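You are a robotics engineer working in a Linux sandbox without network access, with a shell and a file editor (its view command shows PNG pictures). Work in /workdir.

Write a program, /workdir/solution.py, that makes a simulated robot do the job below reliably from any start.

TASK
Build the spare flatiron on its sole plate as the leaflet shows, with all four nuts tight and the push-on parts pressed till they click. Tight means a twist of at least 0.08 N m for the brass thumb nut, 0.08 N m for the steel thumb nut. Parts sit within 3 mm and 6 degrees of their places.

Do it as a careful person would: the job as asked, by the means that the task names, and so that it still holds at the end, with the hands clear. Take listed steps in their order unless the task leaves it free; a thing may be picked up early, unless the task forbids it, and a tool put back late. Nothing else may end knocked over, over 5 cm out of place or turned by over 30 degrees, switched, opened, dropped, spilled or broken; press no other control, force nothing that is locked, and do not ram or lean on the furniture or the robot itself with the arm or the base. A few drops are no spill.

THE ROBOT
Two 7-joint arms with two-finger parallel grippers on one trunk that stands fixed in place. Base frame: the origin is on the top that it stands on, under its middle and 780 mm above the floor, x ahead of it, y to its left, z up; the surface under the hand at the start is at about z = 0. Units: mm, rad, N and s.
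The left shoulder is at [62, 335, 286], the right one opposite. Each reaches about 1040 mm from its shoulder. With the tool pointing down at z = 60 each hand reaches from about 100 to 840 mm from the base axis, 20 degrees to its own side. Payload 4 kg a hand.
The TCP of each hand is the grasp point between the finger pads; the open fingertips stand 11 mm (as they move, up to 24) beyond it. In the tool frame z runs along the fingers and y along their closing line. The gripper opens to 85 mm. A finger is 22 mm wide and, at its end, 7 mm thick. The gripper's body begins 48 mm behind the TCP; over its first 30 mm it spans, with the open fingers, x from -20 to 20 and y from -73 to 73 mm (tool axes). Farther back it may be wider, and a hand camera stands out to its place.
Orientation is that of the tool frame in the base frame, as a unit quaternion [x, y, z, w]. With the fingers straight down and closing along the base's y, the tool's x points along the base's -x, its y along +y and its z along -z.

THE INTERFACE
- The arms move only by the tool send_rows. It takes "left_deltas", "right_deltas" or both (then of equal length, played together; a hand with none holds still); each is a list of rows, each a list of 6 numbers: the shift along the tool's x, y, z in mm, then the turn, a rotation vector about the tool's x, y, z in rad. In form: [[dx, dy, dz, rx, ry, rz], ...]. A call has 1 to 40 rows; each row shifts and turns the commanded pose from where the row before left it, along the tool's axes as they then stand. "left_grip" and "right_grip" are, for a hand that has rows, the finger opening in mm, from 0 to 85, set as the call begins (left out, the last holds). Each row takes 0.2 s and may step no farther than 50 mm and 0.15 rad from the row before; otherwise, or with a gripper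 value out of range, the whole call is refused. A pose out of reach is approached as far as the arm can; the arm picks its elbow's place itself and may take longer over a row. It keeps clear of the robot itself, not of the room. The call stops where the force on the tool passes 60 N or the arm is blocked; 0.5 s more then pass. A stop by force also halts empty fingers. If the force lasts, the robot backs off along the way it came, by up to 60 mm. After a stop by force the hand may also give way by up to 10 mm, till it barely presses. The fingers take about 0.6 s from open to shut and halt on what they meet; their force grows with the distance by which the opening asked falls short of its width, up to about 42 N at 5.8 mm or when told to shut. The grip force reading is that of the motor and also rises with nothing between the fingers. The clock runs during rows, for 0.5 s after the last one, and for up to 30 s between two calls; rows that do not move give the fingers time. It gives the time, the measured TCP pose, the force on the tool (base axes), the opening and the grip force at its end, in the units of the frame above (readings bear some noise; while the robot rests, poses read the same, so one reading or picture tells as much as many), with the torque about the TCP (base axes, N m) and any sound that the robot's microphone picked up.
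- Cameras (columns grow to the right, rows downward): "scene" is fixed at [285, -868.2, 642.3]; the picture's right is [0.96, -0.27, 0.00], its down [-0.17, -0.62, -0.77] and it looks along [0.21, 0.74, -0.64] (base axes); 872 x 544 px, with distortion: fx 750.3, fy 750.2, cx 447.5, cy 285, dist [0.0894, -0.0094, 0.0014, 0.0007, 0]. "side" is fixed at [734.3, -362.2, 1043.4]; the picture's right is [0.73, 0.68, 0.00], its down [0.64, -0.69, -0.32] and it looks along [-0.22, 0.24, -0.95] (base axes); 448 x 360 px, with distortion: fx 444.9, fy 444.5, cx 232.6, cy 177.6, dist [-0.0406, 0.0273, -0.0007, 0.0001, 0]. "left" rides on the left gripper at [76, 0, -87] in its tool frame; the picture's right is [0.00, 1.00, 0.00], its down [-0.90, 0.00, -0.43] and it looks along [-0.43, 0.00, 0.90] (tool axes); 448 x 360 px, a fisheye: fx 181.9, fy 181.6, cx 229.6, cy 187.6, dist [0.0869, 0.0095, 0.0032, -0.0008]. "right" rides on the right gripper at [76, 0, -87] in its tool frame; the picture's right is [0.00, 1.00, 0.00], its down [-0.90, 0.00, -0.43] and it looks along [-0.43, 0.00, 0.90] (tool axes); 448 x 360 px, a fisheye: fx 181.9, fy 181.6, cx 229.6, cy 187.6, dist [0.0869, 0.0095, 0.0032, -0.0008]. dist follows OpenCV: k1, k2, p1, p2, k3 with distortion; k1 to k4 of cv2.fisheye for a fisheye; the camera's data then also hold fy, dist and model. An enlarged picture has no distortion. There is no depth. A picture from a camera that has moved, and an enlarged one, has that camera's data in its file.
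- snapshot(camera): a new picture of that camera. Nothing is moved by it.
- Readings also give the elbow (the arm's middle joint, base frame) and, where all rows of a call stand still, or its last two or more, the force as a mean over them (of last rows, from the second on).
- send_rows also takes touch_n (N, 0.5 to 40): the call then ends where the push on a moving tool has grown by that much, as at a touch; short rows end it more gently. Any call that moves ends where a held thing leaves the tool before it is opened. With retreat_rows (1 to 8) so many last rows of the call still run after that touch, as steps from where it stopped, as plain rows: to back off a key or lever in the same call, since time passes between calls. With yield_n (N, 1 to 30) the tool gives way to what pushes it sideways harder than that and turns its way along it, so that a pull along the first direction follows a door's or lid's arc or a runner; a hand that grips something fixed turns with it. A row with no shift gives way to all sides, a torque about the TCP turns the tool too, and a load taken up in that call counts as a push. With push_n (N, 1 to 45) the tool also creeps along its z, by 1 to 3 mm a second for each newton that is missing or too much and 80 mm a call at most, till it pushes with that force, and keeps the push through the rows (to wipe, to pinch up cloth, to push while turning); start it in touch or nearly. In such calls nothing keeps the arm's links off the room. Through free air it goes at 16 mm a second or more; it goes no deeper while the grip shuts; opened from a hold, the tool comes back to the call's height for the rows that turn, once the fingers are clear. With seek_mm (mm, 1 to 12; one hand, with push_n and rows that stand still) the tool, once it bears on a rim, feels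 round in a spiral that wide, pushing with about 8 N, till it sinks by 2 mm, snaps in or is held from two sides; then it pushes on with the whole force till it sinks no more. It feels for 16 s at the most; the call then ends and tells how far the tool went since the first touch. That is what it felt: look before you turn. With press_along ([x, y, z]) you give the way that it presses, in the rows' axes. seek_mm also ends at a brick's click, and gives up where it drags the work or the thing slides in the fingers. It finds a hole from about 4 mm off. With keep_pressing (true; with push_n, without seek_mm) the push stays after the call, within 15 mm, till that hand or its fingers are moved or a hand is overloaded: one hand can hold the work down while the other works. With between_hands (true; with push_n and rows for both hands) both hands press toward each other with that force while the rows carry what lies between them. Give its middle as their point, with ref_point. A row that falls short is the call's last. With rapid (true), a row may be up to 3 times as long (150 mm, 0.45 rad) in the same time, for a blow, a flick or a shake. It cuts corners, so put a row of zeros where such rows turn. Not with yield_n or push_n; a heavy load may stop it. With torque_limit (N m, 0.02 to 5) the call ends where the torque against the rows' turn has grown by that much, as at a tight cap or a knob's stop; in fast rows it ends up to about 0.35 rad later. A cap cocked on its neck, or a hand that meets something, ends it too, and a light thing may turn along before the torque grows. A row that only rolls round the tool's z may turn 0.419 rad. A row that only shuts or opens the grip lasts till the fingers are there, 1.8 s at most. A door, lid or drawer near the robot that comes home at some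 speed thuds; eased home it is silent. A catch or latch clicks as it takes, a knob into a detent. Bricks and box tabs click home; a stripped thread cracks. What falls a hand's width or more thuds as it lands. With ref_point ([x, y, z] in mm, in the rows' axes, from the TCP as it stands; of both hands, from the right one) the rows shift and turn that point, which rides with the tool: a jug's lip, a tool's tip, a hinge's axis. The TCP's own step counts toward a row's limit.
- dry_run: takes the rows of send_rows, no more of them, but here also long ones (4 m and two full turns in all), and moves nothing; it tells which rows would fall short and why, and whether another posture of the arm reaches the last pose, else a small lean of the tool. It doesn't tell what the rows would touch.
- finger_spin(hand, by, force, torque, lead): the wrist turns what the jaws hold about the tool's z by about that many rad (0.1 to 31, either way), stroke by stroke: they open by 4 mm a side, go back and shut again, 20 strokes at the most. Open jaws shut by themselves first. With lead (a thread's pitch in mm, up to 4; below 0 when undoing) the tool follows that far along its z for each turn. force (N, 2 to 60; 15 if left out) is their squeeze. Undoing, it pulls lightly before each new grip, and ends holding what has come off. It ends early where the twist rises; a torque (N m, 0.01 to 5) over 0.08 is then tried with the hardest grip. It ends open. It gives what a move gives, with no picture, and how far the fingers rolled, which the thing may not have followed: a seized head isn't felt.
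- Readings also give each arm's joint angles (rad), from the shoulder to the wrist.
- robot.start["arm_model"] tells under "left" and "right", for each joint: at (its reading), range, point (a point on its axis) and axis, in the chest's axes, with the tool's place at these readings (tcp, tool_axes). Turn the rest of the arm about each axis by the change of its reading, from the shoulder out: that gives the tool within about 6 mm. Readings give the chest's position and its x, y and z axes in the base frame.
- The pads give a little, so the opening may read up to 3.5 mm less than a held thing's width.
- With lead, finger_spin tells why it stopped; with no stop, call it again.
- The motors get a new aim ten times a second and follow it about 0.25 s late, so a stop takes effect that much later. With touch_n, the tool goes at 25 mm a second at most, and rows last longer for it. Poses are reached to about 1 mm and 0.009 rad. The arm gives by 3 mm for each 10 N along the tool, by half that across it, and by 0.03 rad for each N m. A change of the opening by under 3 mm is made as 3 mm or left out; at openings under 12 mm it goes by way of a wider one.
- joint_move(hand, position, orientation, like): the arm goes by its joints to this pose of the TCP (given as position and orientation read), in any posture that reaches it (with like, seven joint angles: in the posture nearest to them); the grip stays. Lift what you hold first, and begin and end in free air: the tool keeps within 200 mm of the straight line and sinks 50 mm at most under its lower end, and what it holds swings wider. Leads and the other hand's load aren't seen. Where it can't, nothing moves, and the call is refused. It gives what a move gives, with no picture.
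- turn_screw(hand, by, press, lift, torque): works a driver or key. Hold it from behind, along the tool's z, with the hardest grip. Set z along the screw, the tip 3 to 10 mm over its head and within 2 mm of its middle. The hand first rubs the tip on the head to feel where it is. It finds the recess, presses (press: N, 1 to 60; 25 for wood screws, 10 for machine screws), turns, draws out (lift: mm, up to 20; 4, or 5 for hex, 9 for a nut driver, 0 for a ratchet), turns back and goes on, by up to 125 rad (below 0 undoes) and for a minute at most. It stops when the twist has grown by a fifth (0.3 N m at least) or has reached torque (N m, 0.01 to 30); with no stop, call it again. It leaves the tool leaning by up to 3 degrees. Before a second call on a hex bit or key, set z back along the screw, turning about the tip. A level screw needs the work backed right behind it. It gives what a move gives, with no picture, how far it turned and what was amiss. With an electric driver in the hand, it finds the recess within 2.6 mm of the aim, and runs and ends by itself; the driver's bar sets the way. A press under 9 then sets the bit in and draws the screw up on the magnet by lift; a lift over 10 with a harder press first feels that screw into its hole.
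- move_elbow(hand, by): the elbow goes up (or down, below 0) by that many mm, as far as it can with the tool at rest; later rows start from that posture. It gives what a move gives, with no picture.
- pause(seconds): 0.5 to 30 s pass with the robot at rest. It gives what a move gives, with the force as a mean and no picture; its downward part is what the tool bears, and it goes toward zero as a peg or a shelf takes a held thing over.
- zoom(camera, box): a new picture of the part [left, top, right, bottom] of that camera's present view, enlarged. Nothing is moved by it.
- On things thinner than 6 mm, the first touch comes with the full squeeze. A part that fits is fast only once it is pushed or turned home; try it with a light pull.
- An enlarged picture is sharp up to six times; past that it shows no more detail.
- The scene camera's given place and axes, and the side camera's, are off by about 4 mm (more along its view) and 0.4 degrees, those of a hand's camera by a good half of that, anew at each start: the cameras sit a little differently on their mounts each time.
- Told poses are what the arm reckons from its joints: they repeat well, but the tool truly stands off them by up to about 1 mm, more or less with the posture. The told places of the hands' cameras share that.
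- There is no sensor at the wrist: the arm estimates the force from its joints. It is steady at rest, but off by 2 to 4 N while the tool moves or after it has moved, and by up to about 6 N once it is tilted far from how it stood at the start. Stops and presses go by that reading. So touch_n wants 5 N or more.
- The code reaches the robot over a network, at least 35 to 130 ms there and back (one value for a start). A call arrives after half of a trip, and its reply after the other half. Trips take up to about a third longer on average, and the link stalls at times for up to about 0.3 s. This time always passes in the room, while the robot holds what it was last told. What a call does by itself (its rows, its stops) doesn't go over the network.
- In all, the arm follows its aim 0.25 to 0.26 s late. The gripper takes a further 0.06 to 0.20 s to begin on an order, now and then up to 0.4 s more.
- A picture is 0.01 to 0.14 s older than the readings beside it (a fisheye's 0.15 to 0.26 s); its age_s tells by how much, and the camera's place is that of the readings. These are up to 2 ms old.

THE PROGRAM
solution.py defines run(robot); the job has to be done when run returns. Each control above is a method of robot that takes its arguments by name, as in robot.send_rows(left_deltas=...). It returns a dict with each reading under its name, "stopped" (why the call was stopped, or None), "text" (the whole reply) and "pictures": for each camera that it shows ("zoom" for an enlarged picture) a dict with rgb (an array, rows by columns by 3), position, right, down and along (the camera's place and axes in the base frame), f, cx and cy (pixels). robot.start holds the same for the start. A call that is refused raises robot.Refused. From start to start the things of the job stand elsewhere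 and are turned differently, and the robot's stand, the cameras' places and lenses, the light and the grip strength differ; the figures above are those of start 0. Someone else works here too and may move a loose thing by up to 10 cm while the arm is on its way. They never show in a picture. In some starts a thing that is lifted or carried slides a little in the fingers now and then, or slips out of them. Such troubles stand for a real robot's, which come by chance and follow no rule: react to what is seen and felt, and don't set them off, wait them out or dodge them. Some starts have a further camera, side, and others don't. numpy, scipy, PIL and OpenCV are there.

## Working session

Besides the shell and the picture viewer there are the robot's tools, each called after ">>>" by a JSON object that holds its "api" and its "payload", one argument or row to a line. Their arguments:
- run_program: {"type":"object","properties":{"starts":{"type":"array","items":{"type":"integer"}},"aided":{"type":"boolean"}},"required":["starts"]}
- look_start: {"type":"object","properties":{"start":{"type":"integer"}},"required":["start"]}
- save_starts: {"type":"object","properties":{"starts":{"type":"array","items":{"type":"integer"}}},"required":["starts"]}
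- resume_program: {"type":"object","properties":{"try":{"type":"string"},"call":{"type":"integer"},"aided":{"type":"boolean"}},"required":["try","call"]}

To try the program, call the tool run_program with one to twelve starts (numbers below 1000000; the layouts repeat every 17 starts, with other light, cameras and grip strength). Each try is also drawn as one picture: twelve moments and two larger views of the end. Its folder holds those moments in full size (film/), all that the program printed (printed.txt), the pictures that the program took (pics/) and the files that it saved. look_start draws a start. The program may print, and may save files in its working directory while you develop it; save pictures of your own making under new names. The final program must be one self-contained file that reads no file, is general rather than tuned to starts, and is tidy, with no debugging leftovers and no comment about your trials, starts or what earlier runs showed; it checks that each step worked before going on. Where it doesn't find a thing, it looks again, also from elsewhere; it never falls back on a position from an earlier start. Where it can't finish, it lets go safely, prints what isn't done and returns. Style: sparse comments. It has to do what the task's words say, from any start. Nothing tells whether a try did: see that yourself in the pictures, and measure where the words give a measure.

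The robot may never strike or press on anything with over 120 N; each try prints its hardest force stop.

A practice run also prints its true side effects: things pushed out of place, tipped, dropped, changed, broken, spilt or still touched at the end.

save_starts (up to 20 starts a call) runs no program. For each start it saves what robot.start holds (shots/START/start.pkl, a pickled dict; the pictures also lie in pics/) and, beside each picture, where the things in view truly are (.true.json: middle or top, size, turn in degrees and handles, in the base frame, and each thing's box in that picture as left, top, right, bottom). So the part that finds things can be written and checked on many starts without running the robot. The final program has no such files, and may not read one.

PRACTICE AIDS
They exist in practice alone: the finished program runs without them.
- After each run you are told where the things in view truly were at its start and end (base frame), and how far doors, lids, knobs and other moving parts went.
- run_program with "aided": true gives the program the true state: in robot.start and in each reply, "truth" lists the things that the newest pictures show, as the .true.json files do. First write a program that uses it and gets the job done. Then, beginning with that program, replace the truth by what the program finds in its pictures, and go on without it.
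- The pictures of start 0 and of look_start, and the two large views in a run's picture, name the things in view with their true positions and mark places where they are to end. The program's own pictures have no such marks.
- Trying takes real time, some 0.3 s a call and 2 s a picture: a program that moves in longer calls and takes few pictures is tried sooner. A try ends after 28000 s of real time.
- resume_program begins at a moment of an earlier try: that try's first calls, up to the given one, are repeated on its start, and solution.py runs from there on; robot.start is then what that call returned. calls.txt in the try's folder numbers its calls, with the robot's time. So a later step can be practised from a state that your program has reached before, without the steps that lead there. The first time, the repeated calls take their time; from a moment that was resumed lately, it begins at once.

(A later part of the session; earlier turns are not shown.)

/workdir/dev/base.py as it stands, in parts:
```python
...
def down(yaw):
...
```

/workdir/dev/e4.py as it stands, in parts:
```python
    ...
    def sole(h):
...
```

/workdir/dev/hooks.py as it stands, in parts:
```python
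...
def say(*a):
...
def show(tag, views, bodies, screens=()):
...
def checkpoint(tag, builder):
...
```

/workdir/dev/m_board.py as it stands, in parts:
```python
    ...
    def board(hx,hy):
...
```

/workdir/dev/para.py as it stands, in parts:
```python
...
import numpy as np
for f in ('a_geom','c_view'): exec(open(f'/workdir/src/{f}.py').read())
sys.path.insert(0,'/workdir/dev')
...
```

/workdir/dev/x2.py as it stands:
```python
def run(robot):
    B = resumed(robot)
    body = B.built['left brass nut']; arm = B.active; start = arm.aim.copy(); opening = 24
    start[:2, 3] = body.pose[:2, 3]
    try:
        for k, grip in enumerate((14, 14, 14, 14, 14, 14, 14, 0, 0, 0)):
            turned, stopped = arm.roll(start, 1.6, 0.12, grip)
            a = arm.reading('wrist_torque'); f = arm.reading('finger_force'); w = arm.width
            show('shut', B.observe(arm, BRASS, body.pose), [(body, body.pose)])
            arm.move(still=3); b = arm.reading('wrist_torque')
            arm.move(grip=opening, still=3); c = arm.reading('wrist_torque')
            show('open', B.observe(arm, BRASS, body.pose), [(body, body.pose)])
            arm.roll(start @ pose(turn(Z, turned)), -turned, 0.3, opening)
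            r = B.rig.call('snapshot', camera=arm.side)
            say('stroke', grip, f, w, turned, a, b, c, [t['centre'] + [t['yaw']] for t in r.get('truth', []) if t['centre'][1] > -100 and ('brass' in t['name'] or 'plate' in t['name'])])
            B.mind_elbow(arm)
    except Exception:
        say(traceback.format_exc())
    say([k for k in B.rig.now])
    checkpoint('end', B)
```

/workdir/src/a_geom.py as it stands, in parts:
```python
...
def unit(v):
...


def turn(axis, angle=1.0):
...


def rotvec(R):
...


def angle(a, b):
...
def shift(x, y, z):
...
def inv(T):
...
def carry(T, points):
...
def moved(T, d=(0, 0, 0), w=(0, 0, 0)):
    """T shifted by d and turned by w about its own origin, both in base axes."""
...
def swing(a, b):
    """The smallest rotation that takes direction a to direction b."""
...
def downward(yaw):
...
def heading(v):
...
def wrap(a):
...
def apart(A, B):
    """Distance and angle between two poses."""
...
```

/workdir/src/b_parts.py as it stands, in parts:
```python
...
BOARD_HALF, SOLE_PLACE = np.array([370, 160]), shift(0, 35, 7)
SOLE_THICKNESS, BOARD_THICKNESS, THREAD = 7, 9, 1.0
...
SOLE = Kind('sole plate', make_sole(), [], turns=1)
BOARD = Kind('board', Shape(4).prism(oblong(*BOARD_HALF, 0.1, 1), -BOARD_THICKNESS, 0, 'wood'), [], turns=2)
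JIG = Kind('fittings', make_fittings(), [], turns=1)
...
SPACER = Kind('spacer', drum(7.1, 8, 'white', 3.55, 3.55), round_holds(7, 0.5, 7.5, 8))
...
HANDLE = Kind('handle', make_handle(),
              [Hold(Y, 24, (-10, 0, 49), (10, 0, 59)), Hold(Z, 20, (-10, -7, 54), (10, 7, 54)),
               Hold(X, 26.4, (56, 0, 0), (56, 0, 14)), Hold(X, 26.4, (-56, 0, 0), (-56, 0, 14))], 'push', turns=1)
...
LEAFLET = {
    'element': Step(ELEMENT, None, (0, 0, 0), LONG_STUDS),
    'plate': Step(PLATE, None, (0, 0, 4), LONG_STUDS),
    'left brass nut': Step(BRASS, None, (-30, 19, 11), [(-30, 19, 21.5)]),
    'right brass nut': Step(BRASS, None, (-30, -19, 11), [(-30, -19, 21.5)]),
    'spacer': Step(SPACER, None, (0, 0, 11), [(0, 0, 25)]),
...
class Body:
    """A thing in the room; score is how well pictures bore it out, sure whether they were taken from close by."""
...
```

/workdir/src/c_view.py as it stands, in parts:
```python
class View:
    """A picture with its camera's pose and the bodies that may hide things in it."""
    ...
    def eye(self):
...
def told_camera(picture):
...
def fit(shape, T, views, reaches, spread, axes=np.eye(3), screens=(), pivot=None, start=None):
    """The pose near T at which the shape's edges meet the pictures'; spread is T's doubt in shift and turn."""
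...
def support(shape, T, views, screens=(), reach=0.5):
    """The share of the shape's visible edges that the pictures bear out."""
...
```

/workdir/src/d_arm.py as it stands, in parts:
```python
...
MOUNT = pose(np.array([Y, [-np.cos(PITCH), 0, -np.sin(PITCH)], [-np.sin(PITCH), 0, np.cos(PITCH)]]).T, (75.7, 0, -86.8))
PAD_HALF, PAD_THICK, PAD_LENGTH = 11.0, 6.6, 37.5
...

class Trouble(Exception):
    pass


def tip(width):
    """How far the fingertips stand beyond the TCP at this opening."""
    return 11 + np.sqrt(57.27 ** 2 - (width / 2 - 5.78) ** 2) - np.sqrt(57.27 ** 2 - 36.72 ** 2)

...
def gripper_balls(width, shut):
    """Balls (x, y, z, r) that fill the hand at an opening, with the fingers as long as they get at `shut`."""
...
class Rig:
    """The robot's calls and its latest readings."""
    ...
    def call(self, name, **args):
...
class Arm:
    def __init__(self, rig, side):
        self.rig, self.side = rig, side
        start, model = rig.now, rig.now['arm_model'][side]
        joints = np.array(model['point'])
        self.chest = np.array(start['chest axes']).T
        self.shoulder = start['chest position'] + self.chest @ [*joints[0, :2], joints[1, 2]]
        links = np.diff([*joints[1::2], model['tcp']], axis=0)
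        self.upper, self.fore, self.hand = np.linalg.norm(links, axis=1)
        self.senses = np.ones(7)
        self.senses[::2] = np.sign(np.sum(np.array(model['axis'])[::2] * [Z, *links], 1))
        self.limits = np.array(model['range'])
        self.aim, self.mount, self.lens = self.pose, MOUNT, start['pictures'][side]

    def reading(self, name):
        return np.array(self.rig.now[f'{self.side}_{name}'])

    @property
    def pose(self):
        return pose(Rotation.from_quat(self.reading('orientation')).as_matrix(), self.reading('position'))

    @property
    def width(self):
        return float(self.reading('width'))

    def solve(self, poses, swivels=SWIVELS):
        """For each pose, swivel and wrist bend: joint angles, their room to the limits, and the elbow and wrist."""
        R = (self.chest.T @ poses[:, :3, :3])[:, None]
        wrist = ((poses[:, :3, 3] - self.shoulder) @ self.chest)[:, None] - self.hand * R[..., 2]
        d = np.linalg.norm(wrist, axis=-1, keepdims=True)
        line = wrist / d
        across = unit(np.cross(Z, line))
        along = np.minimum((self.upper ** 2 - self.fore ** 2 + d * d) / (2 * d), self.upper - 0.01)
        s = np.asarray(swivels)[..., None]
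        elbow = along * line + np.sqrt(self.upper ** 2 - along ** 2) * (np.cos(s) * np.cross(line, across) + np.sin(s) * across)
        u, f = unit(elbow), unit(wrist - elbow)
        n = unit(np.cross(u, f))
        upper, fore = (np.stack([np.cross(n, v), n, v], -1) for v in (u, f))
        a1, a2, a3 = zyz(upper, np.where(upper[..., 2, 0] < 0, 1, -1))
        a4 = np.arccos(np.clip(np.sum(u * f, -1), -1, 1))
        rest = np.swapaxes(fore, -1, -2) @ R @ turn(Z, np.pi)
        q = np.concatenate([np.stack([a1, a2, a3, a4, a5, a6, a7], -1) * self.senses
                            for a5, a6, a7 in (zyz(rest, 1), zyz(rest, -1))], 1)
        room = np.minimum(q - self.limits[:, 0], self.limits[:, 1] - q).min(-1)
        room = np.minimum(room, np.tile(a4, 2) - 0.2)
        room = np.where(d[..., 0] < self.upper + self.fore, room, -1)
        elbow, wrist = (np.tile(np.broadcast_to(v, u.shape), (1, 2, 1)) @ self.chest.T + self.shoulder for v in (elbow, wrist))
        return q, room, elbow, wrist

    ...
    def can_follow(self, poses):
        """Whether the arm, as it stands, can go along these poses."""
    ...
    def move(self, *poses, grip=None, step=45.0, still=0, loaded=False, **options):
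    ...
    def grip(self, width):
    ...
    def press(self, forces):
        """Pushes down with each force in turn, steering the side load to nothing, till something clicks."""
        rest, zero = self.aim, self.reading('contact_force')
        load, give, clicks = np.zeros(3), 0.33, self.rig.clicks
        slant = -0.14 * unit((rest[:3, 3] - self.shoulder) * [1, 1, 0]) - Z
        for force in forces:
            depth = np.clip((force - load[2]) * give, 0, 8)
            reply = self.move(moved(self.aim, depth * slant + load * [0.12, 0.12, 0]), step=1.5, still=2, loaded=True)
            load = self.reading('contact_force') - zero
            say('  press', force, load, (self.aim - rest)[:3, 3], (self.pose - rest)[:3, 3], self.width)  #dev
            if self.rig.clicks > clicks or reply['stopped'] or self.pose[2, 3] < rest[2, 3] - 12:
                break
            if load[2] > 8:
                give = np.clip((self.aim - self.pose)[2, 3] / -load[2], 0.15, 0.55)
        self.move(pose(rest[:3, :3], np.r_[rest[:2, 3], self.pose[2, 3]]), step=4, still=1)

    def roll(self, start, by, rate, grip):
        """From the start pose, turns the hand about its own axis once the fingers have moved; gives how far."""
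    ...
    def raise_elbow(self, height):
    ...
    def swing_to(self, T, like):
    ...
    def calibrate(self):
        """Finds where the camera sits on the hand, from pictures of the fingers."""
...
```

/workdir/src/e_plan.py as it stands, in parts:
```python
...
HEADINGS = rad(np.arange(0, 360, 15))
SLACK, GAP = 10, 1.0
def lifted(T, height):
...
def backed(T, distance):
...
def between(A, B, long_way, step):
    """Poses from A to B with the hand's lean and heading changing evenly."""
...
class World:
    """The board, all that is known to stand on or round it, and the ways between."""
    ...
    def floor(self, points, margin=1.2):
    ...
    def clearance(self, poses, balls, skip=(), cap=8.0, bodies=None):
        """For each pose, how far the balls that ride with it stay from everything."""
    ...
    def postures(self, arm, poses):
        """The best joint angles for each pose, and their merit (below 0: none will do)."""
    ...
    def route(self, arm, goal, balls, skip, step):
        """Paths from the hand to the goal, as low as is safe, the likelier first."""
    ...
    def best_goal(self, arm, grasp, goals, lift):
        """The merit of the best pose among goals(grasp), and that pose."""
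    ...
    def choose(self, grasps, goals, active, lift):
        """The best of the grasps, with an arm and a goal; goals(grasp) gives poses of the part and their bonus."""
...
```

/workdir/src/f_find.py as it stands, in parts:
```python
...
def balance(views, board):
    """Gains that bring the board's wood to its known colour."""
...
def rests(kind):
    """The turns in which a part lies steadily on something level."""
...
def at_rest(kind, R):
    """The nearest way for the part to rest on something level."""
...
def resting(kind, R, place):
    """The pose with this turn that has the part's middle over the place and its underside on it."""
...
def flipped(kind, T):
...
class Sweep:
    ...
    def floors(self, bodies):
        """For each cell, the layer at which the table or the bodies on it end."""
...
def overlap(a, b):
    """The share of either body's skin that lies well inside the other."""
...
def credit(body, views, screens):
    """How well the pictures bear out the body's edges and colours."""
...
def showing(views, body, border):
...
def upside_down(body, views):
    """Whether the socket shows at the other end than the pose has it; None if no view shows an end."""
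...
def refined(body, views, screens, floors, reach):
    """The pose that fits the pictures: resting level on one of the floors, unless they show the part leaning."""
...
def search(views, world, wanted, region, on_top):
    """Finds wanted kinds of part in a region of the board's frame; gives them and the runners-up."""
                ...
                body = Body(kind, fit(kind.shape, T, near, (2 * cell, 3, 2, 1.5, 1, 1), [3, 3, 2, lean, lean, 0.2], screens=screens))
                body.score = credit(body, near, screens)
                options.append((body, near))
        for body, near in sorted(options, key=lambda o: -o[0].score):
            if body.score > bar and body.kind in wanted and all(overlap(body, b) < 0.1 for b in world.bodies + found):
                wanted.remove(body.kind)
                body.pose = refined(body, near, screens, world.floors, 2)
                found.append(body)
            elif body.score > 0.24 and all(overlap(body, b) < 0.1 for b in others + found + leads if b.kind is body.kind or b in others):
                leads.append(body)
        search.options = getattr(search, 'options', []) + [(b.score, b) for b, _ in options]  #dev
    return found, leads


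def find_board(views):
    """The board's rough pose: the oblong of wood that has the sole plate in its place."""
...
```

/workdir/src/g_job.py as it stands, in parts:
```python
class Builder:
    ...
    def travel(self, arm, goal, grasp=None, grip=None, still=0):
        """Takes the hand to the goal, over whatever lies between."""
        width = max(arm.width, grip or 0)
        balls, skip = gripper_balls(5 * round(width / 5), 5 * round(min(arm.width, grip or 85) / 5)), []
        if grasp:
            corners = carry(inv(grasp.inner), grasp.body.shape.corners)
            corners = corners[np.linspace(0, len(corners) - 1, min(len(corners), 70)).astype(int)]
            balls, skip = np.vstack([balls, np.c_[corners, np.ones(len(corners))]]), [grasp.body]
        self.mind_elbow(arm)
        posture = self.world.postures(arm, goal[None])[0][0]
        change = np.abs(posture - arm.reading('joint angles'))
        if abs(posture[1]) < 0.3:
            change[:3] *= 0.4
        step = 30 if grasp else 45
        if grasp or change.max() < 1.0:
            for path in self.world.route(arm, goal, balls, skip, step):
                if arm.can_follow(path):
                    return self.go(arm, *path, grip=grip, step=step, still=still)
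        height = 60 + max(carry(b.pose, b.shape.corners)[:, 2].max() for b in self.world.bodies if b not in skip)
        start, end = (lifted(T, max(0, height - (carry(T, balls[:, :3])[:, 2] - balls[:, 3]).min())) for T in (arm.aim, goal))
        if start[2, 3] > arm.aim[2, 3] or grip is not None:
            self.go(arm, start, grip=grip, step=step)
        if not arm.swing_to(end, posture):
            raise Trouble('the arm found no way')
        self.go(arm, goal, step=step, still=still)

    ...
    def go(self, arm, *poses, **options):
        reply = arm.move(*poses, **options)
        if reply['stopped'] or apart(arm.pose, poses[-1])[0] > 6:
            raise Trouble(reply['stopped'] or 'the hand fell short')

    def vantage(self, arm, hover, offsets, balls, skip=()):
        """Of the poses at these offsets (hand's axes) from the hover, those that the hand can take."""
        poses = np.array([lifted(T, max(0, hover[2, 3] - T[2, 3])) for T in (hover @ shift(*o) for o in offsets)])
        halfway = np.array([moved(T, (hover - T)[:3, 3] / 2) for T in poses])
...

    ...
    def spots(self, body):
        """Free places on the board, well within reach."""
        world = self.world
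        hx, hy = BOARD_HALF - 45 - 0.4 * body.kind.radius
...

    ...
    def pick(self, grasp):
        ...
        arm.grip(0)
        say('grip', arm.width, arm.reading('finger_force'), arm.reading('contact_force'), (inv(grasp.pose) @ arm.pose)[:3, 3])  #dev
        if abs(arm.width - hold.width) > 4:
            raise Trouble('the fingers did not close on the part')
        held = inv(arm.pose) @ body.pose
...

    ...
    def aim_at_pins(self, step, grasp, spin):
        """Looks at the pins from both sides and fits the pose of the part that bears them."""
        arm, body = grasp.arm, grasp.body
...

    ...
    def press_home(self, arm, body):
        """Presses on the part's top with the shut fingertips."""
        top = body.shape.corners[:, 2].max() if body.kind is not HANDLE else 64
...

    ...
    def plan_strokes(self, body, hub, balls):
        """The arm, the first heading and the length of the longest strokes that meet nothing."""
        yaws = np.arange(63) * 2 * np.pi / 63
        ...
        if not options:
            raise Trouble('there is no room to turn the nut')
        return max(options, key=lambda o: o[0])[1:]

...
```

```bash
cd /workdir && python3 - <<'EOF'
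def sub(f,a,b,n=1):
    s=open(f).read(); assert s.count(a)>=1,(f,a); open(f,'w').write(s.replace(a,b) if n==0 else s.replace(a,b,n))
f='src/f_find.py'
sub(f,'''            elif body.score > 0.24 and all(overlap(body, b) < 0.1 for b in others + found + leads if b.kind is body.kind or b in others):
                leads.append(body)
''','''            elif body.score > 0.24:
                rivals = others + [b for b in found + leads if b.kind is body.kind or b.score > 0.55]
                leads += [body] * all(overlap(body, b) < 0.1 for b in rivals)
''')
EOF
rm src/g_job.py
cat > src/g_scout.py <<'EOF'


class Mover:
    """Takes the hands about, one at a time; held is the grasp in the active one."""

    def __init__(self, rig, world):
        self.rig, self.world, self.active, self.held = rig, world, None, None

    def park(self, arm):
        side = np.sign(arm.shoulder[1])
        T = pose(downward(side * 0.4), arm.shoulder + [300, side * 130, 45])
        if apart(arm.aim, T)[0] > 20:
            self.travel(arm, T)

    def take_over(self, arm):
        if arm is not self.active:
            for other in self.rig.arms:
                if other is not arm:
                    self.park(other)
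            self.active = arm

    def travel(self, arm, goal, grip=None, still=0):
        """Takes the hand to the goal, over whatever lies between."""
        width = max(arm.width, grip or 0)
        balls, skip = gripper_balls(5 * round(width / 5), 5 * round(min(arm.width, grip or 85) / 5)), []
        if self.held:
            body = self.held.body
            load = np.c_[carry(inv(self.held.inner), body.kind.balls[:, :3]), np.ones(len(body.kind.balls))]
            balls, skip = np.vstack([balls, load]), [body]
        self.mind_elbow(arm)
        posture = self.world.postures(arm, goal[None])[0][0]
        change = np.abs(posture - arm.reading('joint angles'))
        if abs(posture[1]) < 0.3:
            change[:3] *= 0.4
        step = 24 if self.held else 45
        if self.held or change.max() < 1.0:
            for path in self.world.route(arm, goal, balls, skip, step):
                if arm.can_follow(path):
                    return self.go(arm, *path, grip=grip, step=step, still=still)
        height = 60 + max(carry(b.pose, b.shape.corners)[:, 2].max() for b in self.world.bodies if b not in skip)
        start, end = (lifted(T, max(0, height - (carry(T, balls[:, :3])[:, 2] - balls[:, 3]).min())) for T in (arm.aim, goal))
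        if start[2, 3] > arm.aim[2, 3] or grip is not None:
            self.go(arm, start, grip=grip, step=step)
        if not arm.swing_to(end, posture):
            raise Trouble('the arm found no way')
        self.go(arm, goal, step=step, still=still)

    def mind_elbow(self, arm):
        arm.raise_elbow(self.world.postures(arm, arm.aim[None])[2][0, 2])

    def holding(self):
        return self.held is not None and self.active.width > self.held.hold.width - 5

    def go(self, arm, *poses, **options):
        reply = arm.move(*poses, **options)
        if self.held and not self.holding():
            raise Trouble('the part left the fingers')
        if reply['stopped'] or apart(arm.pose, poses[-1])[0] > 6:
            raise Trouble(reply['stopped'] or 'the hand fell short')

    def vantage(self, arm, hover, offsets, balls, skip=()):
        """Of the poses at these offsets (hand's axes) from the hover, those that the hand can take."""
        poses = np.array([lifted(T, max(0, hover[2, 3] - T[2, 3])) for T in (hover @ shift(*o) for o in offsets)])
        halfway = np.array([moved(T, (hover - T)[:3, 3] / 2) for T in poses])
        free = np.minimum(*(self.world.clearance(p, balls, skip) for p in (poses, halfway)))
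        return poses[(self.world.postures(arm, poses)[1] > 0) & (free > 3)]


class Scout(Mover):
    """Keeps track of the board, the iron (the fixed bodies) and the loose parts."""

    def __init__(self, rig):
        super().__init__(rig, World(rig.arms, sight_board(rig)))
        self.sole = Body(SOLE, self.world.board.pose @ SOLE_PLACE)
        self.fixed, self.leads, self.gains = [self.sole, Body(JIG, self.world.board.pose)], [], np.ones(3)
        self.world.bodies, self.surveys = list(self.fixed), 0

    @property
    def loose(self):
        return [body for body in self.world.bodies if body not in self.fixed]

    def screens(self, *but):
        return [(b.shape, b.pose, 0.3) for b in self.world.bodies if b not in but]

    def look(self, arm, point, radius):
        view = arm.look(point, radius)
        if view:
            view.gains = self.gains
        return [view] if view else []

    def stereo(self, point, radius, distance, axis=(0, 0, 0)):
        """Two enlarged pictures of the place from well apart; with an axis, from along it."""
        leans = [turn(turn(Z, a) @ X, tilt) for tilt in (0.15, 0.35, 0.55) for a in HEADINGS[::2]]
        poses = np.array([pose(L @ downward(a), point) for L in leans for a in HEADINGS[::2]]) @ shift(-20, 0, -distance)
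        rays = unit((poses @ MOUNT)[:, :3, 3] - point)
        sight = np.concatenate([point + rays[:, None] * np.arange(30, 150, 10)[:, None], np.full((len(rays), 12, 1), 12)], -1)
        worth = self.world.clearance(None, sight, cap=0) / 5 - 3 * np.arccos(rays[:, 2]) ** 2 + 6 * np.minimum(np.abs(rays @ axis), 0.62)
        worth -= 99 * (self.world.clearance(poses, gripper_balls(85, 0), cap=20) < 15)
        pairs = 6 * np.minimum(np.arccos(np.clip(rays @ rays.T, -1, 1)), 0.8)
        pairs -= 0.5 * np.arccos(np.clip(poses[:, :3, 0] @ poses[:, :3, 0].T, -1, 1))
        options = []
        for arm in self.rig.arms:
            merit = self.world.postures(arm, poses)[1]
            merit = np.where(merit > 0, merit, -99) + worth
            way = np.array([0.3 * twist + distance / 500 for distance, twist in (apart(arm.aim, T) for T in poses)])
            total = pairs + merit + (merit - way)[:, None]
            options.append((total.max() + 0.6 * (arm is self.active) + 0.6 * (arm is self.rig.arms[0]), arm,
                            np.unravel_index(total.argmax(), total.shape)))
        merit, arm, pair = max(options, key=lambda o: o[0])
        if merit < -50:
            return self.stereo(point, radius, distance + 50, axis) if distance < 200 else []
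        self.take_over(arm)
        views = []
        for T in poses[list(pair)]:
            self.travel(arm, T, grip=85, still=3)
            views += self.look(arm, point, radius)
        return views

    def survey(self):
        """Looks over the board and round it; each time with other, and more, views."""
        world, views, more = self.world, [], min(self.surveys, 2)
        self.surveys += 1
        low, high = -BOARD_HALF - [70 + 50 * more, 65], BOARD_HALF + [70 + 50 * more, 20]
        for i, x in enumerate(np.linspace(low[0] + 110, high[0] - 110, 4 + more)):
            for y in np.linspace(high[1] - 110 + 25 * more, low[1] + 115 - 25 * more, 2 + (more > 0))[::(-1) ** i]:
                views += self.stereo(carry(world.board.pose, (x, y, 0)), 125, 235)
        T = fit(BOARD.shape, world.board.pose, views, (20, 14, 10, 7, 4, 3, 2, 1, 1), [20, 20, 0.3, 1e-4, 1e-4, 0.03])
        self.displace([world.board, world.behind, *self.fixed], T @ inv(world.board.pose))
        self.gains = balance(views, T)
        for view in views:
            view.gains = self.gains
        say('survey', T[:3, 3], np.degrees(heading(T[:3, 0])), support(BOARD.shape, T, views), support(SOLE.shape, self.sole.pose, views), self.gains * 255)  #dev
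        world.bodies, self.leads = list(self.fixed), []
        self.review(views, (low, high), False)

    @staticmethod
    def displace(bodies, change):
        for body in bodies:
            body.pose = change @ body.pose

    def review(self, views, region, on_top):
        """Adds what the views show of the parts that are not surely known."""
        needed = Counter(step.kind for step in LEAFLET.values())
        wanted = needed - Counter(b.kind for b in self.world.bodies if b.sure or b in self.fixed)
        found, leads = search(views, self.world, wanted.elements(), region, on_top)
        self.world.bodies += found
        self.leads += leads
        for body in found:
            body.sure = body.kind.large
        for body in sorted((b for b in self.loose if not b.sure), key=lambda b: (b in found, b.score)):
            if sum(b.kind is body.kind for b in self.world.bodies) > needed[body.kind]:
                self.world.bodies.remove(body)
                self.leads.append(body)
        report('review', found, leads, views, self.screens(*found))  #dev
        return found

    def look_round(self, point, radius, axis=(0, 0, 0)):
        """Renews what is known to lie within the radius of the point."""
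        views = self.stereo(point, radius + 15, 45 + 1.5 * radius, axis)
        if len(views) < 2:
            return views, []
        self.leads = [b for b in self.leads if np.linalg.norm(b.middle - point) > 0.4 * radius]
        for body in self.loose:
            if np.linalg.norm(body.middle - point) < radius and len(showing(views, body, 5)) == 2:
                screens = self.screens(body)
                if not body.sure or support(body.shape, refined(body, views, screens, self.world.floors, 3), views, screens, 0.8) < 0.35:
                    self.world.bodies.remove(body)
                    self.leads += [body] * int(not body.sure and np.linalg.norm(body.middle - point) > 0.4 * radius)
        middle = carry(inv(self.world.board.pose), point)[:2]
        return views, self.review(views, (middle - radius - 10, middle + radius + 10), True)

    def examine(self, body):
        """Makes sure from close by what lies where the body was seen, and which way round."""
        if body.kind.large:
            return self.look_round(body.middle, 125)
        lying = body.kind.socket and abs(body.pose[2, 2]) < 0.7
        views, found = self.look_round(body.middle, 35, body.pose[:3, 2] * bool(lying))
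        for part in found:
            wrong = upside_down(part, views) if part.kind.socket else part.kind is SPACER and part.tilt > np.pi / 2
            part.sure = wrong is not None and len(showing(views, part, part.kind.radius)) == 2 and part.score > 0.38
            if wrong:
                part.pose = flipped(part.kind, part.pose)

    def find(self, kind):
        """A loose part of this kind, as seen from close by."""
        for renew in range(5):
            if renew == 2:
                self.look_round(carry(self.sole.pose, (0, 0, 30)), 125)
            elif renew:
                self.survey()
            for _ in range(5):
                options = [b for b in self.loose + self.leads if b.kind is kind]
                if not options:
                    break
                body = max(options, key=lambda b: (b.sure, b in self.loose, b.score))
                if body.sure:
                    return body
                self.leads = [b for b in self.leads if b is not body]
                self.examine(body)
        raise Missing(f'no {kind.name} is to be seen')


def sight_board(rig):
    """The board's rough pose, from all cameras; the hands draw aside if it does not show."""
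    pictures = rig.robot.start['pictures']
    for _ in range(3):
        T = find_board([View(picture, told_camera(picture)) for picture in pictures.values()])
        if T is not None:
            return T
        for arm in rig.arms:
            arm.move(moved(arm.aim, (0, 60 * np.sign(arm.shoulder[1]), 40)), still=3)
        pictures = {name: rig.call('snapshot', camera=name)['pictures'][name] for name in pictures}
    raise Missing('the board is not to be seen')
EOF
cat > src/h_job.py <<'EOF'


class Builder(Scout):
    def __init__(self, rig):
        super().__init__(rig)
        self.built, self.clicks = {}, 0

    def seat_of(self, step):
        return (self.built[step.host] if step.host else self.sole).pose @ step.seat

    @property
    def clicked(self):
        return self.rig.clicks > self.clicks

    def observe(self, arm, kind, T):
        if kind.large:
            spots = [((x, 0, kind.size[2] * (0.5 if kind is HANDLE else 1)), 46 if kind is HANDLE else 40) for x in (48, -52)]
        else:
            spots = [(kind.middle, kind.radius + 9)]
        return [view for point, radius in spots for view in self.look(arm, carry(T, point), radius)]

    def views_from(self, arm, body, hover, opening):
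        """Pictures of the body from beside the hover pose and from it."""
        balls = gripper_balls(5 * round(opening / 5), 25)
        aside = self.vantage(arm, hover, [(-55, 0, -10), (0, 50, -10), (0, -50, -10), (0, 0, -60)], balls)
        self.take_over(arm)
        views = []
        for k, T in enumerate([*aside[:1], hover]):
            if k:
                self.go(arm, T, still=3)
            else:
                self.travel(arm, T, grip=opening, still=3)
            views += self.observe(arm, body.kind, body.pose)
        return views

    # Planning

    def plan_seat(self, step, body):
        kind = body.kind
        straight = kind.turns or kind.fit == 'screw' or body.tilt < 0.7

        def wanted(hold, way):
            return hold is kind.holds[0] and (angle(way, -Z) < 0.01 if straight else 0.6 < angle(way, -Z) < 1.6)

        def goals(grasp):
            spins = [0, np.pi][:kind.turns] or HEADINGS
            return np.array([self.seat_of(step) @ pose(turn(Z, a)) @ grasp.spin for a in spins]), 0

        grasps = [g for g in self.world.grasps(body, wanted, 9) if g.sink < 0.05 - GAP]
        return self.world.choose(grasps, goals, self.active, step.rise + 12)

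    def spots(self, body):
        """Free places on the board, well within reach."""
        world = self.world
        hx, hy = BOARD_HALF - 45 - 0.4 * body.kind.radius
        places = carry(world.board.pose, [(x, y, 0) for x in np.arange(-hx, hx, 20) for y in np.arange(-hy, hy, 20)])
        free = np.min([b.shape.distance(carry(inv(b.pose), places + [0, 0, 4])) for b in world.bodies if b is not body], 0)
        away = np.linalg.norm(places - self.sole.pose[:3, 3], axis=1)
        chosen = []
        for k in np.argsort(away / 12 - np.minimum(free - body.kind.radius, 45)):
            if len(chosen) < 4 and all(np.linalg.norm(places[k] - c) > 70 for c in chosen):
                chosen.append(places[k])
        return chosen

    def spare_goals(self, body, R):
        """For a grasp, the free places at which it can put the part down turned to R, and their bonus."""
        kind, world = body.kind, self.world
        places = np.array([resting(kind, turn(Z, a) @ R, p) for p in self.spots(body) for a in HEADINGS[::2]])
        free = world.clearance(places, kind.balls, bodies=[b for b in world.bodies if b is not body], cap=20)
        bonus = np.where(free > 12, -0.2 * (np.arange(len(places)) // 12), -99)
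        if abs(R[2, 2]) < 0.5:
            ways = unit(-places[:, :3, 2] - Z)
            lines = unit(np.cross(ways, Z))
            hands = np.array([pose(np.c_[np.cross(y, z), y, z], T[:3, 3]) for y, z, T in zip(lines, ways, places)])
            bonus += 5 * np.max([world.postures(arm, hands @ pose(turn(Z, a)))[1]
                                 for arm in self.rig.arms for a in (0, np.pi)], 0) - 5

        def goals(grasp):
            here, width = places @ grasp.spin, grasp.hold.width
            ends = [(x, y * width / 2, tip(width)) for x in (PAD_HALF, -PAD_HALF) for y in (1, -1)]
            drop = max(0, world.floors[1] + GAP - carry(here[0] @ grasp.inner, ends)[:, 2].min())
            return np.array([lifted(T, drop) for T in here]), bonus - 0.1 * drop - 99 * (drop > 4)

        return goals

    def plan_move(self, body, R):
        """A grasp and a free place to put the part down, turned to R."""
        def wanted(hold, way):
            if body.kind.turns == 0:
                return abs(angle(way, -Z) - angle(R[2], Z)) < 1.0 and (hold.line is None or abs(R[2, 2]) < 0.5)
            return abs(hold.line @ R[2]) < 0.1 and angle(R @ way, -Z) < 1.0

        grasps = self.world.grasps(body, wanted, 0.5 * (R[2, 2] > 0.9))
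        return self.world.choose(grasps, self.spare_goals(body, R), self.active, 30)

    def plan(self, step, body):
        """The next grasp, and whether it takes the part to its seat; if not, nearer to upright or to a handier place."""
        grasp = self.plan_seat(step, body)
        if grasp:
            return grasp, True
        now = at_rest(body.kind, body.pose[:3, :3])[2, 2]
        for R in sorted(rests(body.kind), key=lambda R: -R[2, 2]):
            grasp = self.plan_move(body, R) if R[2, 2] > now - 0.1 else None
            if grasp:
                return grasp, False
        raise Trouble('there is no way to grasp it')

    # Picking and putting down

    def hover(self, grasp):
        depth = (carry(inv(grasp.inner), grasp.body.shape.corners)[:, 2]).min()
        return backed(grasp.pose, np.clip(tip(grasp.hold.width) - depth + 14, 30, 65))

    def measure(self, grasp):
        """Brings the hand over the part and fits its pose anew."""
        body, screens = grasp.body, self.screens(grasp.body)
        views = self.views_from(grasp.arm, body, self.hover(grasp), grasp.opening)
        found = Body(body.kind, refined(body, views, screens, self.world.floors, 6))
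        score = credit(found, views, screens)
        say('measure', body.kind.name, found.middle - body.middle, np.degrees(rotvec(found.pose[:3, :3] @ body.pose[:3, :3].T)), score, np.degrees(found.tilt))  #dev
        show('pick ' + body.kind.name, views, [(body, found.pose)])  #dev
        if score < 0.3:
            raise Trouble('the part is not where it was')
        body.pose = found.pose

    def pick(self, grasp):
        arm, body, hold = grasp.arm, grasp.body, grasp.hold
        self.go(arm, self.hover(grasp), backed(grasp.pose, 25), grip=grasp.opening)
        for force in (8, 12):
            arm.move(grasp.pose, step=5, touch_n=force)
            if apart(arm.pose, grasp.pose)[0] < 2:
                arm.grip(0)
                break
        say('grip', arm.width, arm.reading('finger_force'), arm.reading('contact_force'), (inv(grasp.pose) @ arm.pose)[:3, 3])  #dev
        if abs(arm.width - hold.width) > 3.5:
            arm.grip(grasp.opening)
            arm.move(self.hover(grasp), step=15)
            raise Trouble('the fingers did not close on the part')
        held = inv(arm.pose) @ body.pose
        line = held[:3, :3] @ hold.line if hold.line is not None else unit(Y - held[:3, 2] * held[1, 2])
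        R = swing(line * np.sign(line[1]), Y) @ held[:3, :3]
        grasp.inner = inv(pose(R, carry(held, hold.middle) * [1, 0, 1] - R @ hold.middle))
        self.held = grasp

    def check_hold(self):
        """Fits the part's pose in the hand; tells whether it still sits as it was taken."""
        grasp = self.held
        arm, body, was, pivot = grasp.arm, grasp.body, inv(grasp.inner), grasp.hold.middle
        views = self.observe(arm, body.kind, arm.pose @ was)
        for view in views:
            view.camera, view.screens = arm.mount, [(view.screens[0][0], np.eye(4), 0.6)]
        fits = [fit(body.shape, was, views, reaches + (2, 1.5, 1, 0.7, 0.5, 0.5), spread, pivot=pivot)
                for reaches, spread in (((), [0.6, 0.3, 0.4, 0.006, 0.02, 0.006]), ((7, 5, 4, 3), [2, 0.3, 2, 0.006, 0.15, 0.006]))]
        scores = [support(body.shape, T, views) for T in fits]
        slid = scores[1] > scores[0] + 0.12
        T = fits[int(slid)]
        for F, s in zip(fits, scores): say('  held', carry(F, pivot) - carry(was, pivot), np.degrees(rotvec(F[:3, :3] @ was[:3, :3].T)), s, arm.width)  #dev
        show('held ' + body.kind.name, views, [(body, T)])  #dev
        if max(scores) > 0.3:
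            grasp.inner = inv(T)
        distance, twist = apart(T @ shift(*pivot), was @ shift(*pivot))
        return max(scores) > 0.3 and distance < 2 and twist < 0.09

    def let_go(self):
        grasp, self.held = self.held, None
        grasp.body.pose = grasp.arm.pose @ inv(grasp.inner)
        grasp.arm.move(grip=grasp.opening, still=2)
        self.go(grasp.arm, self.hover(grasp), step=15)

    def put_down(self):
        grasp = self.held
        arm, body = grasp.arm, grasp.body
        self.travel(arm, lifted(grasp.goal, 20) @ grasp.inner, still=3)
        self.check_hold()
        target = lifted(grasp.goal, -4) @ grasp.inner
        if min(self.world.clearance(target[None], gripper_balls(grasp.opening, grasp.hold.width), [body])) < -8:
            target = lifted(arm.aim, -30)
        self.go(arm, lifted(target, 18), step=10)
        for force in (6, 9):
            arm.move(target, step=3, touch_n=force)
            if arm.pose[2, 3] < target[2, 3] + 7:
                break
        say('put down', (arm.pose @ inv(grasp.inner) - grasp.goal)[:3, 3], arm.reading('contact_force'))  #dev
        self.let_go()
        place = np.r_[body.middle[:2], self.world.floor(body.middle)]
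        body.pose, body.sure = resting(body.kind, at_rest(body.kind, body.pose[:3, :3]), place), False

    def set_aside(self):
        """Puts the held part down at a free place, upright if that can be done."""
        grasp, options = self.held, [(-20, self.held.body.pose)]
        for R in rests(grasp.body.kind):
            merit, goal = self.world.best_goal(grasp.arm, grasp, self.spare_goals(grasp.body, R), 30)
            options.append((merit + 5 * R[2, 2], goal))
        grasp.goal = max(options, key=lambda o: o[0])[1]
        self.put_down()

    def recover(self, body):
        """Gets the hand empty and clear, and looks afresh round where the part was last."""
        arm = self.active
        arm.move(still=5)
        point = None if body is None else body.middle
        if self.held and not self.holding():
            point = carry(arm.pose @ inv(self.held.inner), body.kind.middle)
            point[2], self.held = self.world.floors[1] + 15, None
        arm.move(lifted(arm.aim, 15 if self.held else 40), step=10, touch_n=20)
        if self.held:
            self.set_aside()
            point = body.middle
        if body is not None:
            body.sure = False
            if body in self.world.bodies and np.linalg.norm(body.middle - point) > 30:
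                self.world.bodies.remove(body)
            self.look_round(point, 125)

    # Seating

    def aim_at_pins(self, step, spin):
        """Looks at the pins from both sides and fits the pose of the part that bears them."""
        grasp = self.held
        arm, body = grasp.arm, grasp.body
        host = self.built[step.host] if step.host else self.sole
        hover = lifted(self.seat_of(step) @ spin, step.rise + 12) @ grasp.inner
        out = 28 + (body.kind.size[1] if body.kind.large else grasp.hold.width) * 0.65
        offsets = [(0, out, 0), (0, -out, 0), (-out, 0, 0), (0, out, -30), (0, -out, -30), (0, 0, -50)]
        places = self.vantage(arm, hover, offsets, gripper_balls(grasp.opening, grasp.hold.width), [body])[:2]
        views = []
        for k, T in enumerate(sorted(places, key=lambda T: apart(T, arm.aim)[0])):
            if k:
                self.go(arm, T, step=24, still=3)
            else:
                self.travel(arm, T, still=3)
            pins = carry(host.pose, step.pins - [0, 0, 4])
            if np.linalg.norm(pins[0] - pins[-1]) < 40:
                pins = [pins.mean(0)]
            for view in [view for pin in pins for view in self.look(arm, pin, 16 if len(step.pins) == len(pins) else 26)]:
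                view.screens.append((body.shape, view.tool @ inv(grasp.inner), 1.0))
                views.append(view)
        screens, pivot = self.screens(host, body), step.pins.mean(0)
        spread = [1.5, 1.5, 0.7, 1e-4, 1e-4, 0.01 if len(step.pins) > 1 else 1e-4]
        fits = [fit(host.shape, host.pose, views, wide + (2.5, 2, 1.5, 1, 0.7, 0.5, 0.4), spread, screens=screens, pivot=pivot)
                for wide in ((), (8, 6, 4, 3))]
        score, T = max(((support(host.shape, T, views, screens) - 0.1 * k, T) for k, T in enumerate(fits)), key=lambda f: f[0])
        say('pins', carry(T, pivot) - carry(host.pose, pivot), np.degrees(rotvec(T[:3, :3] @ host.pose[:3, :3].T)), score, len(views))  #dev
        show('pins ' + body.kind.name, views, [(host, T)], screens)  #dev
        if score < 0.3:
            self.adrift += 1
            raise Trouble('its pins are not where they were')
        self.displace(self.fixed, T @ inv(host.pose))

    def seat(self, step):
        """Lowers the held part over its pins and lets go once it is on them."""
        grasp = self.held
        arm, kind = grasp.arm, step.kind
        spin = pose((inv(self.seat_of(step)) @ grasp.goal)[:3, :3])
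        for last in (False, True):
            self.aim_at_pins(step, spin)
            home = self.seat_of(step) @ spin
            self.go(arm, lifted(home, step.rise + 8) @ grasp.inner, step=24, still=3)
            if not self.check_hold():
                raise Trouble('the part slid in the fingers')
            self.go(arm, lifted(home, step.rise + 3) @ grasp.inner, step=4)
            deep = 2.0 if kind.fit == 'loose' else step.rise - 2.5
            for force in (6, 10):
                arm.move(lifted(home, -4) @ grasp.inner, step=4, touch_n=force)
                height = (arm.pose @ inv(grasp.inner) - home)[2, 3]
                say('touch', (arm.pose @ inv(grasp.inner) - home)[:3, 3], arm.reading('contact_force'))  #dev
                if height < deep:
                    break
            if kind.fit == 'push' and height < step.rise + 1 and not self.clicked:
                arm.press((8, 16, 24))
                height = (arm.pose @ inv(grasp.inner) - home)[2, 3]
            if not self.holding():
                raise Trouble('the part left the fingers')
            if self.clicked or height < deep or last and height < step.rise - (0.5 if kind.fit == 'push' else 3):
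                return self.let_go()
            self.go(arm, lifted(home, step.rise + 12) @ grasp.inner, step=6)
        raise Trouble('it does not go over its pins')

    def is_on(self, step, body, highest):
        """Whether the part is on its pins, the right way round, and at most so far above its seat."""
        T = inv(self.seat_of(step)) @ body.pose
        yaw = wrap(body.kind.turns * heading(T[:3, 0])) / max(body.kind.turns, 1)
        return np.hypot(*T[:2, 3]) < 2.8 and -3 < T[2, 3] < highest and max(angle(T[:3, 2], Z), abs(yaw)) < 0.1

    def over(self, body, width, lift):
        """The handiest arm and downward pose with the fingertips so far over the part's top, or as near as is free."""
        top = carry(body.pose, (0, 0, 64 if body.kind is HANDLE else body.kind.size[2])) + (tip(width) + lift) * Z
        raises = np.repeat([0, 15, 30, 45, 60] if lift else [0], len(HEADINGS))
        poses = np.array([pose(downward(a), top + h * Z) for a, h in zip(np.resize(HEADINGS, len(raises)), raises)])
        free = self.world.clearance(poses, gripper_balls(width, width), [] if lift else [body], 8) / 2 - raises / 20
        options = []
        for arm in self.rig.arms:
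            merit = 2 * self.world.postures(arm, poses)[1] + free - [0.4 * apart(arm.aim, T)[1] for T in poses]
            options.append((merit.max() + (arm is self.active), arm, poses[merit.argmax()]))
        return max(options, key=lambda o: o[0])[1:]

    def inspect(self, step, body, arm, hover, opening):
        """Fits the pose of a part that should be on its pins; gives its height over its seat."""
        views, screens = self.views_from(arm, body, hover, opening), self.screens(body)
        seat = self.seat_of(step)
        if body.kind.turns != 1:
            spin = heading((inv(seat) @ body.pose)[:3, 0])
            seat = seat @ pose(turn(Z, np.pi * round(spin / np.pi) if body.kind.turns else spin))
        lean = 1e-3 if body.kind.fit == 'screw' else 0.02
        fits = [fit(body.shape, T, views, (3, 2.5, 2, 1.5, 1, 0.7, 0.5, 0.5), [1.5, 1.5, 3, lean, lean, 0.02], screens=screens)
                for T in (seat, lifted(seat, 2.5), lifted(seat, 5), pose(seat[:3, :3], body.pose[:3, 3]))]
        score, body.pose = max(((support(body.shape, T, views, screens), T) for T in fits), key=lambda f: f[0])
        say('inspect', (body.pose - seat)[:3, 3], np.degrees(rotvec(body.pose[:3, :3] @ seat[:3, :3].T)), score)  #dev
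        show('inspect ' + body.kind.name, views, [(body, body.pose)], screens)  #dev
        if self.clicked and score > 0.2:
            body.pose[:3, :3] = seat[:3, :3]
        if score < (0.2 if self.clicked else 0.3) or not self.is_on(step, body, step.rise):
            raise Trouble('it is not on its pins')
        body.pose[:3, :3] = seat[:3, :3]
        return (body.pose - seat)[2, 3]

    def press_home(self, body):
        """Presses on the part's top with the shut fingertips."""
        arm, T = self.over(body, 0, 0)
        self.take_over(arm)
        self.travel(arm, lifted(T, 25))
        self.go(arm, lifted(T, 8), grip=0, step=6, still=2)
        arm.move(lifted(T, -8), step=3, touch_n=6)
        say('top', (arm.pose - T)[:3, 3])  #dev
        if not self.clicked:
            arm.press((12, 22, 32, 40, 47, 53))
        self.go(arm, lifted(T, 25), step=10)

    def fasten(self, step, body):
        """Checks that a part that is not a nut sits down, pressing it till it clicks where it has to."""
        for presses in range(3):
            height = self.inspect(step, body, *self.over(body, 50, 20), 50)
            if step.kind.fit == 'loose' or self.clicked or presses == 2:
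                break
            self.press_home(body)
        if height > 2.5 and not self.clicked:
            raise Trouble('it stands too high')

    # Tightening

    def plan_strokes(self, body, hub, balls):
        """The arm, the first heading and the length of the longest strokes that meet nothing."""
        yaws = np.arange(63) * 2 * np.pi / 63
        poses = np.array([pose(downward(-a), hub) for a in yaws])
        free = np.min([self.world.clearance(p, balls, [body]) for p in (poses, poses + shift(0, 0, 12) - np.eye(4))], 0) > 2
        options = []
        for arm in self.rig.arms:
            q, room = (v[:, 0] for v in arm.solve(poses, [0.0])[:2])
            good = np.tile(free & (room > 0.45), 2)
            for k in range(len(yaws)):
                n = min(np.argmin(np.r_[good[k:], False]) - 1, 28)
                merit = n + 12 * (arm is self.rig.arms[0]) - abs(q[(k + n // 2) % len(yaws), 6])
                if n > 5:
                    options.append((merit, arm, -yaws[k], n * yaws[1]))
        if not options:
            raise Trouble('there is no room to turn the nut')
        return max(options, key=lambda o: o[0])[1:]

    def tighten(self, step, body):
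        """Runs the nut down. It is tight once it stays at its seat while the gripping fingers slip round it."""
        width, seat = step.kind.holds[0].width, self.seat_of(step)
        opening, level = width + 8, seat[2, 3] + 2 + tip(width)
        arm, yaw, stroke = self.plan_strokes(body, np.r_[body.pose[:2, 3], level], gripper_balls(opening, width))
        say('strokes', arm.side, np.degrees(yaw), stroke)  #dev
        hover = pose(downward(yaw), np.r_[body.pose[:2, 3], level + step.kind.size[2] + 14])
        height = self.inspect(step, body, arm, hover, opening)
        for _ in range(5):
            start, last = pose(downward(yaw), np.r_[body.pose[:2, 3], level]), height < 2
            self.go(arm, start, step=6)
            due, gone = 2 * np.pi * (1.6 if last else height / THREAD - 0.3), 0.0
            while gone < due:
                turned = arm.roll(start, stroke, 0.3, width - 3)
                arm.roll(start @ pose(turn(Z, turned)), -turned, 0.3, opening)
                self.mind_elbow(arm)
                gone += max(turned, 0.3)
                nut_truth(self, arm, body, last)  #dev
            if last:
                arm.roll(start, min(stroke, 0.9), 0.06, 0)
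                arm.move(grip=opening, still=4)
            self.go(arm, lifted(arm.aim, hover[2, 3] - level), step=15)
            before, height = height, self.inspect(step, body, arm, hover, opening)
            say('nut', before, height, gone / 2 / np.pi)  #dev
            if last and before - height < THREAD * gone / (2 * np.pi) - 0.9:
                return
        raise Trouble('it does not come tight')

    # The job

    def advance(self, step, body):
        """Takes the part one move nearer to its seat; tells whether it is there and fast."""
        if not self.is_on(step, body, 2.5 if step.kind.fit == 'loose' else step.rise - 1):
            grasp, direct = self.plan(step, body)
            self.measure(grasp)
            grasp, direct = self.plan(step, body)
            distance, twist = apart(grasp.arm.aim, self.hover(grasp))
            if distance > 25 or twist > 0.4:
                self.measure(grasp)
            say('plan', direct, grasp.arm.side, 'w', grasp.hold.width, 'tool', grasp.pose[:3, 2], 'sink', grasp.sink, 'goal', (grasp.goal @ grasp.inner)[:3, [0, 2]].T.ravel())  #dev
            self.world.shunned.append((grasp.arm, grasp.pose))
            self.pick(grasp)
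            if not direct:
                self.put_down()
                return False
            self.seat(step)
        if step.kind.fit == 'screw':
            self.tighten(step, body)
        else:
            self.fasten(step, body)
        return True

    def build(self, name):
        step, body, trouble = LEAFLET[name], None, None
        self.clicks, self.adrift, self.world.shunned = self.rig.clicks, 0, []
        for _ in range(14):
            try:
                if trouble:
                    self.recover(body)
                    trouble = body = None
                if self.adrift > 1:
                    self.adrift = 0
                    self.survey()
                body = self.find(step.kind)
                if self.advance(step, body):
                    self.built[name] = body
                    self.fixed.append(body)
                    return
            except Trouble as error:
                trouble = str(error)
                say('TROUBLE', name, trouble[:150])  #dev
        raise Missing(trouble or 'it cannot be brought upright')

    def withdraw(self):
        """Puts down whatever is held and takes both hands clear."""
        if self.holding():
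            try:
                self.set_aside()
            except Trouble:
                self.active.move(lifted(self.active.aim, -200), step=5, touch_n=8)
                self.active.grip(self.active.width + 15)
        self.held = None
        for arm in sorted(self.rig.arms, key=lambda arm: arm is not self.active):
            try:
                self.park(arm)
            except Trouble:
                arm.move(lifted(arm.aim, 100), step=10, touch_n=20)
EOF
cat > src/z_run.py <<'EOF'


def run(robot):
    rig, builder, reason = Rig(robot), None, None
    try:
        builder = Builder(rig)
        builder.prepare()
        for name in LEAFLET:
            checkpoint(name, builder)  #dev
            builder.build(name)
    except (Missing, Trouble, robot.Refused) as error:
        reason = error
    if builder:
        checkpoint('end', builder)  #dev
        builder.withdraw()
    left = [name for name in LEAFLET if not builder or name not in builder.built]
    print(f'Not done: {", ".join(left)} ({reason}).' if left else 'The iron is built.')
EOF
python3 - <<'EOF'
def sub(f,a,b,n=1):
    s=open(f).read(); assert s.count(a)>=1,(f,a); open(f,'w').write(s.replace(a,b) if n==0 else s.replace(a,b,n))
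sub('/workdir/src/d_arm.py','''class Trouble(Exception):
    pass
''','''class Trouble(Exception):
    """Something went wrong that a fresh look and another try may mend."""


class Hopeless(Exception):
    """The job cannot go on."""
''')
for f in ('g_scout','h_job','z_run'): sub(f'/workdir/src/{f}.py','Missing','Hopeless',0)
sub('/workdir/src/h_job.py',"self.built, self.clicks = {}, 0","self.built, self.clicks, self.adrift = {}, 0, 0")
sub('/workdir/src/g_scout.py','''    @property
    def loose(self):''','''    def prepare(self):
        """Calibrates each hand's camera, over the board if the fingers do not stand out where the hand is."""
        for arm in self.rig.arms:
            if not arm.calibrate():
                self.take_over(arm)
                self.travel(arm, pose(downward(0), carry(self.world.board.pose, (0, -30, 220))))
                if not arm.calibrate():
                    raise Hopeless(f'the {arm.side} camera does not show the fingers')

    @property
    def loose(self):''')
EOF
```

```text
(no output)
```

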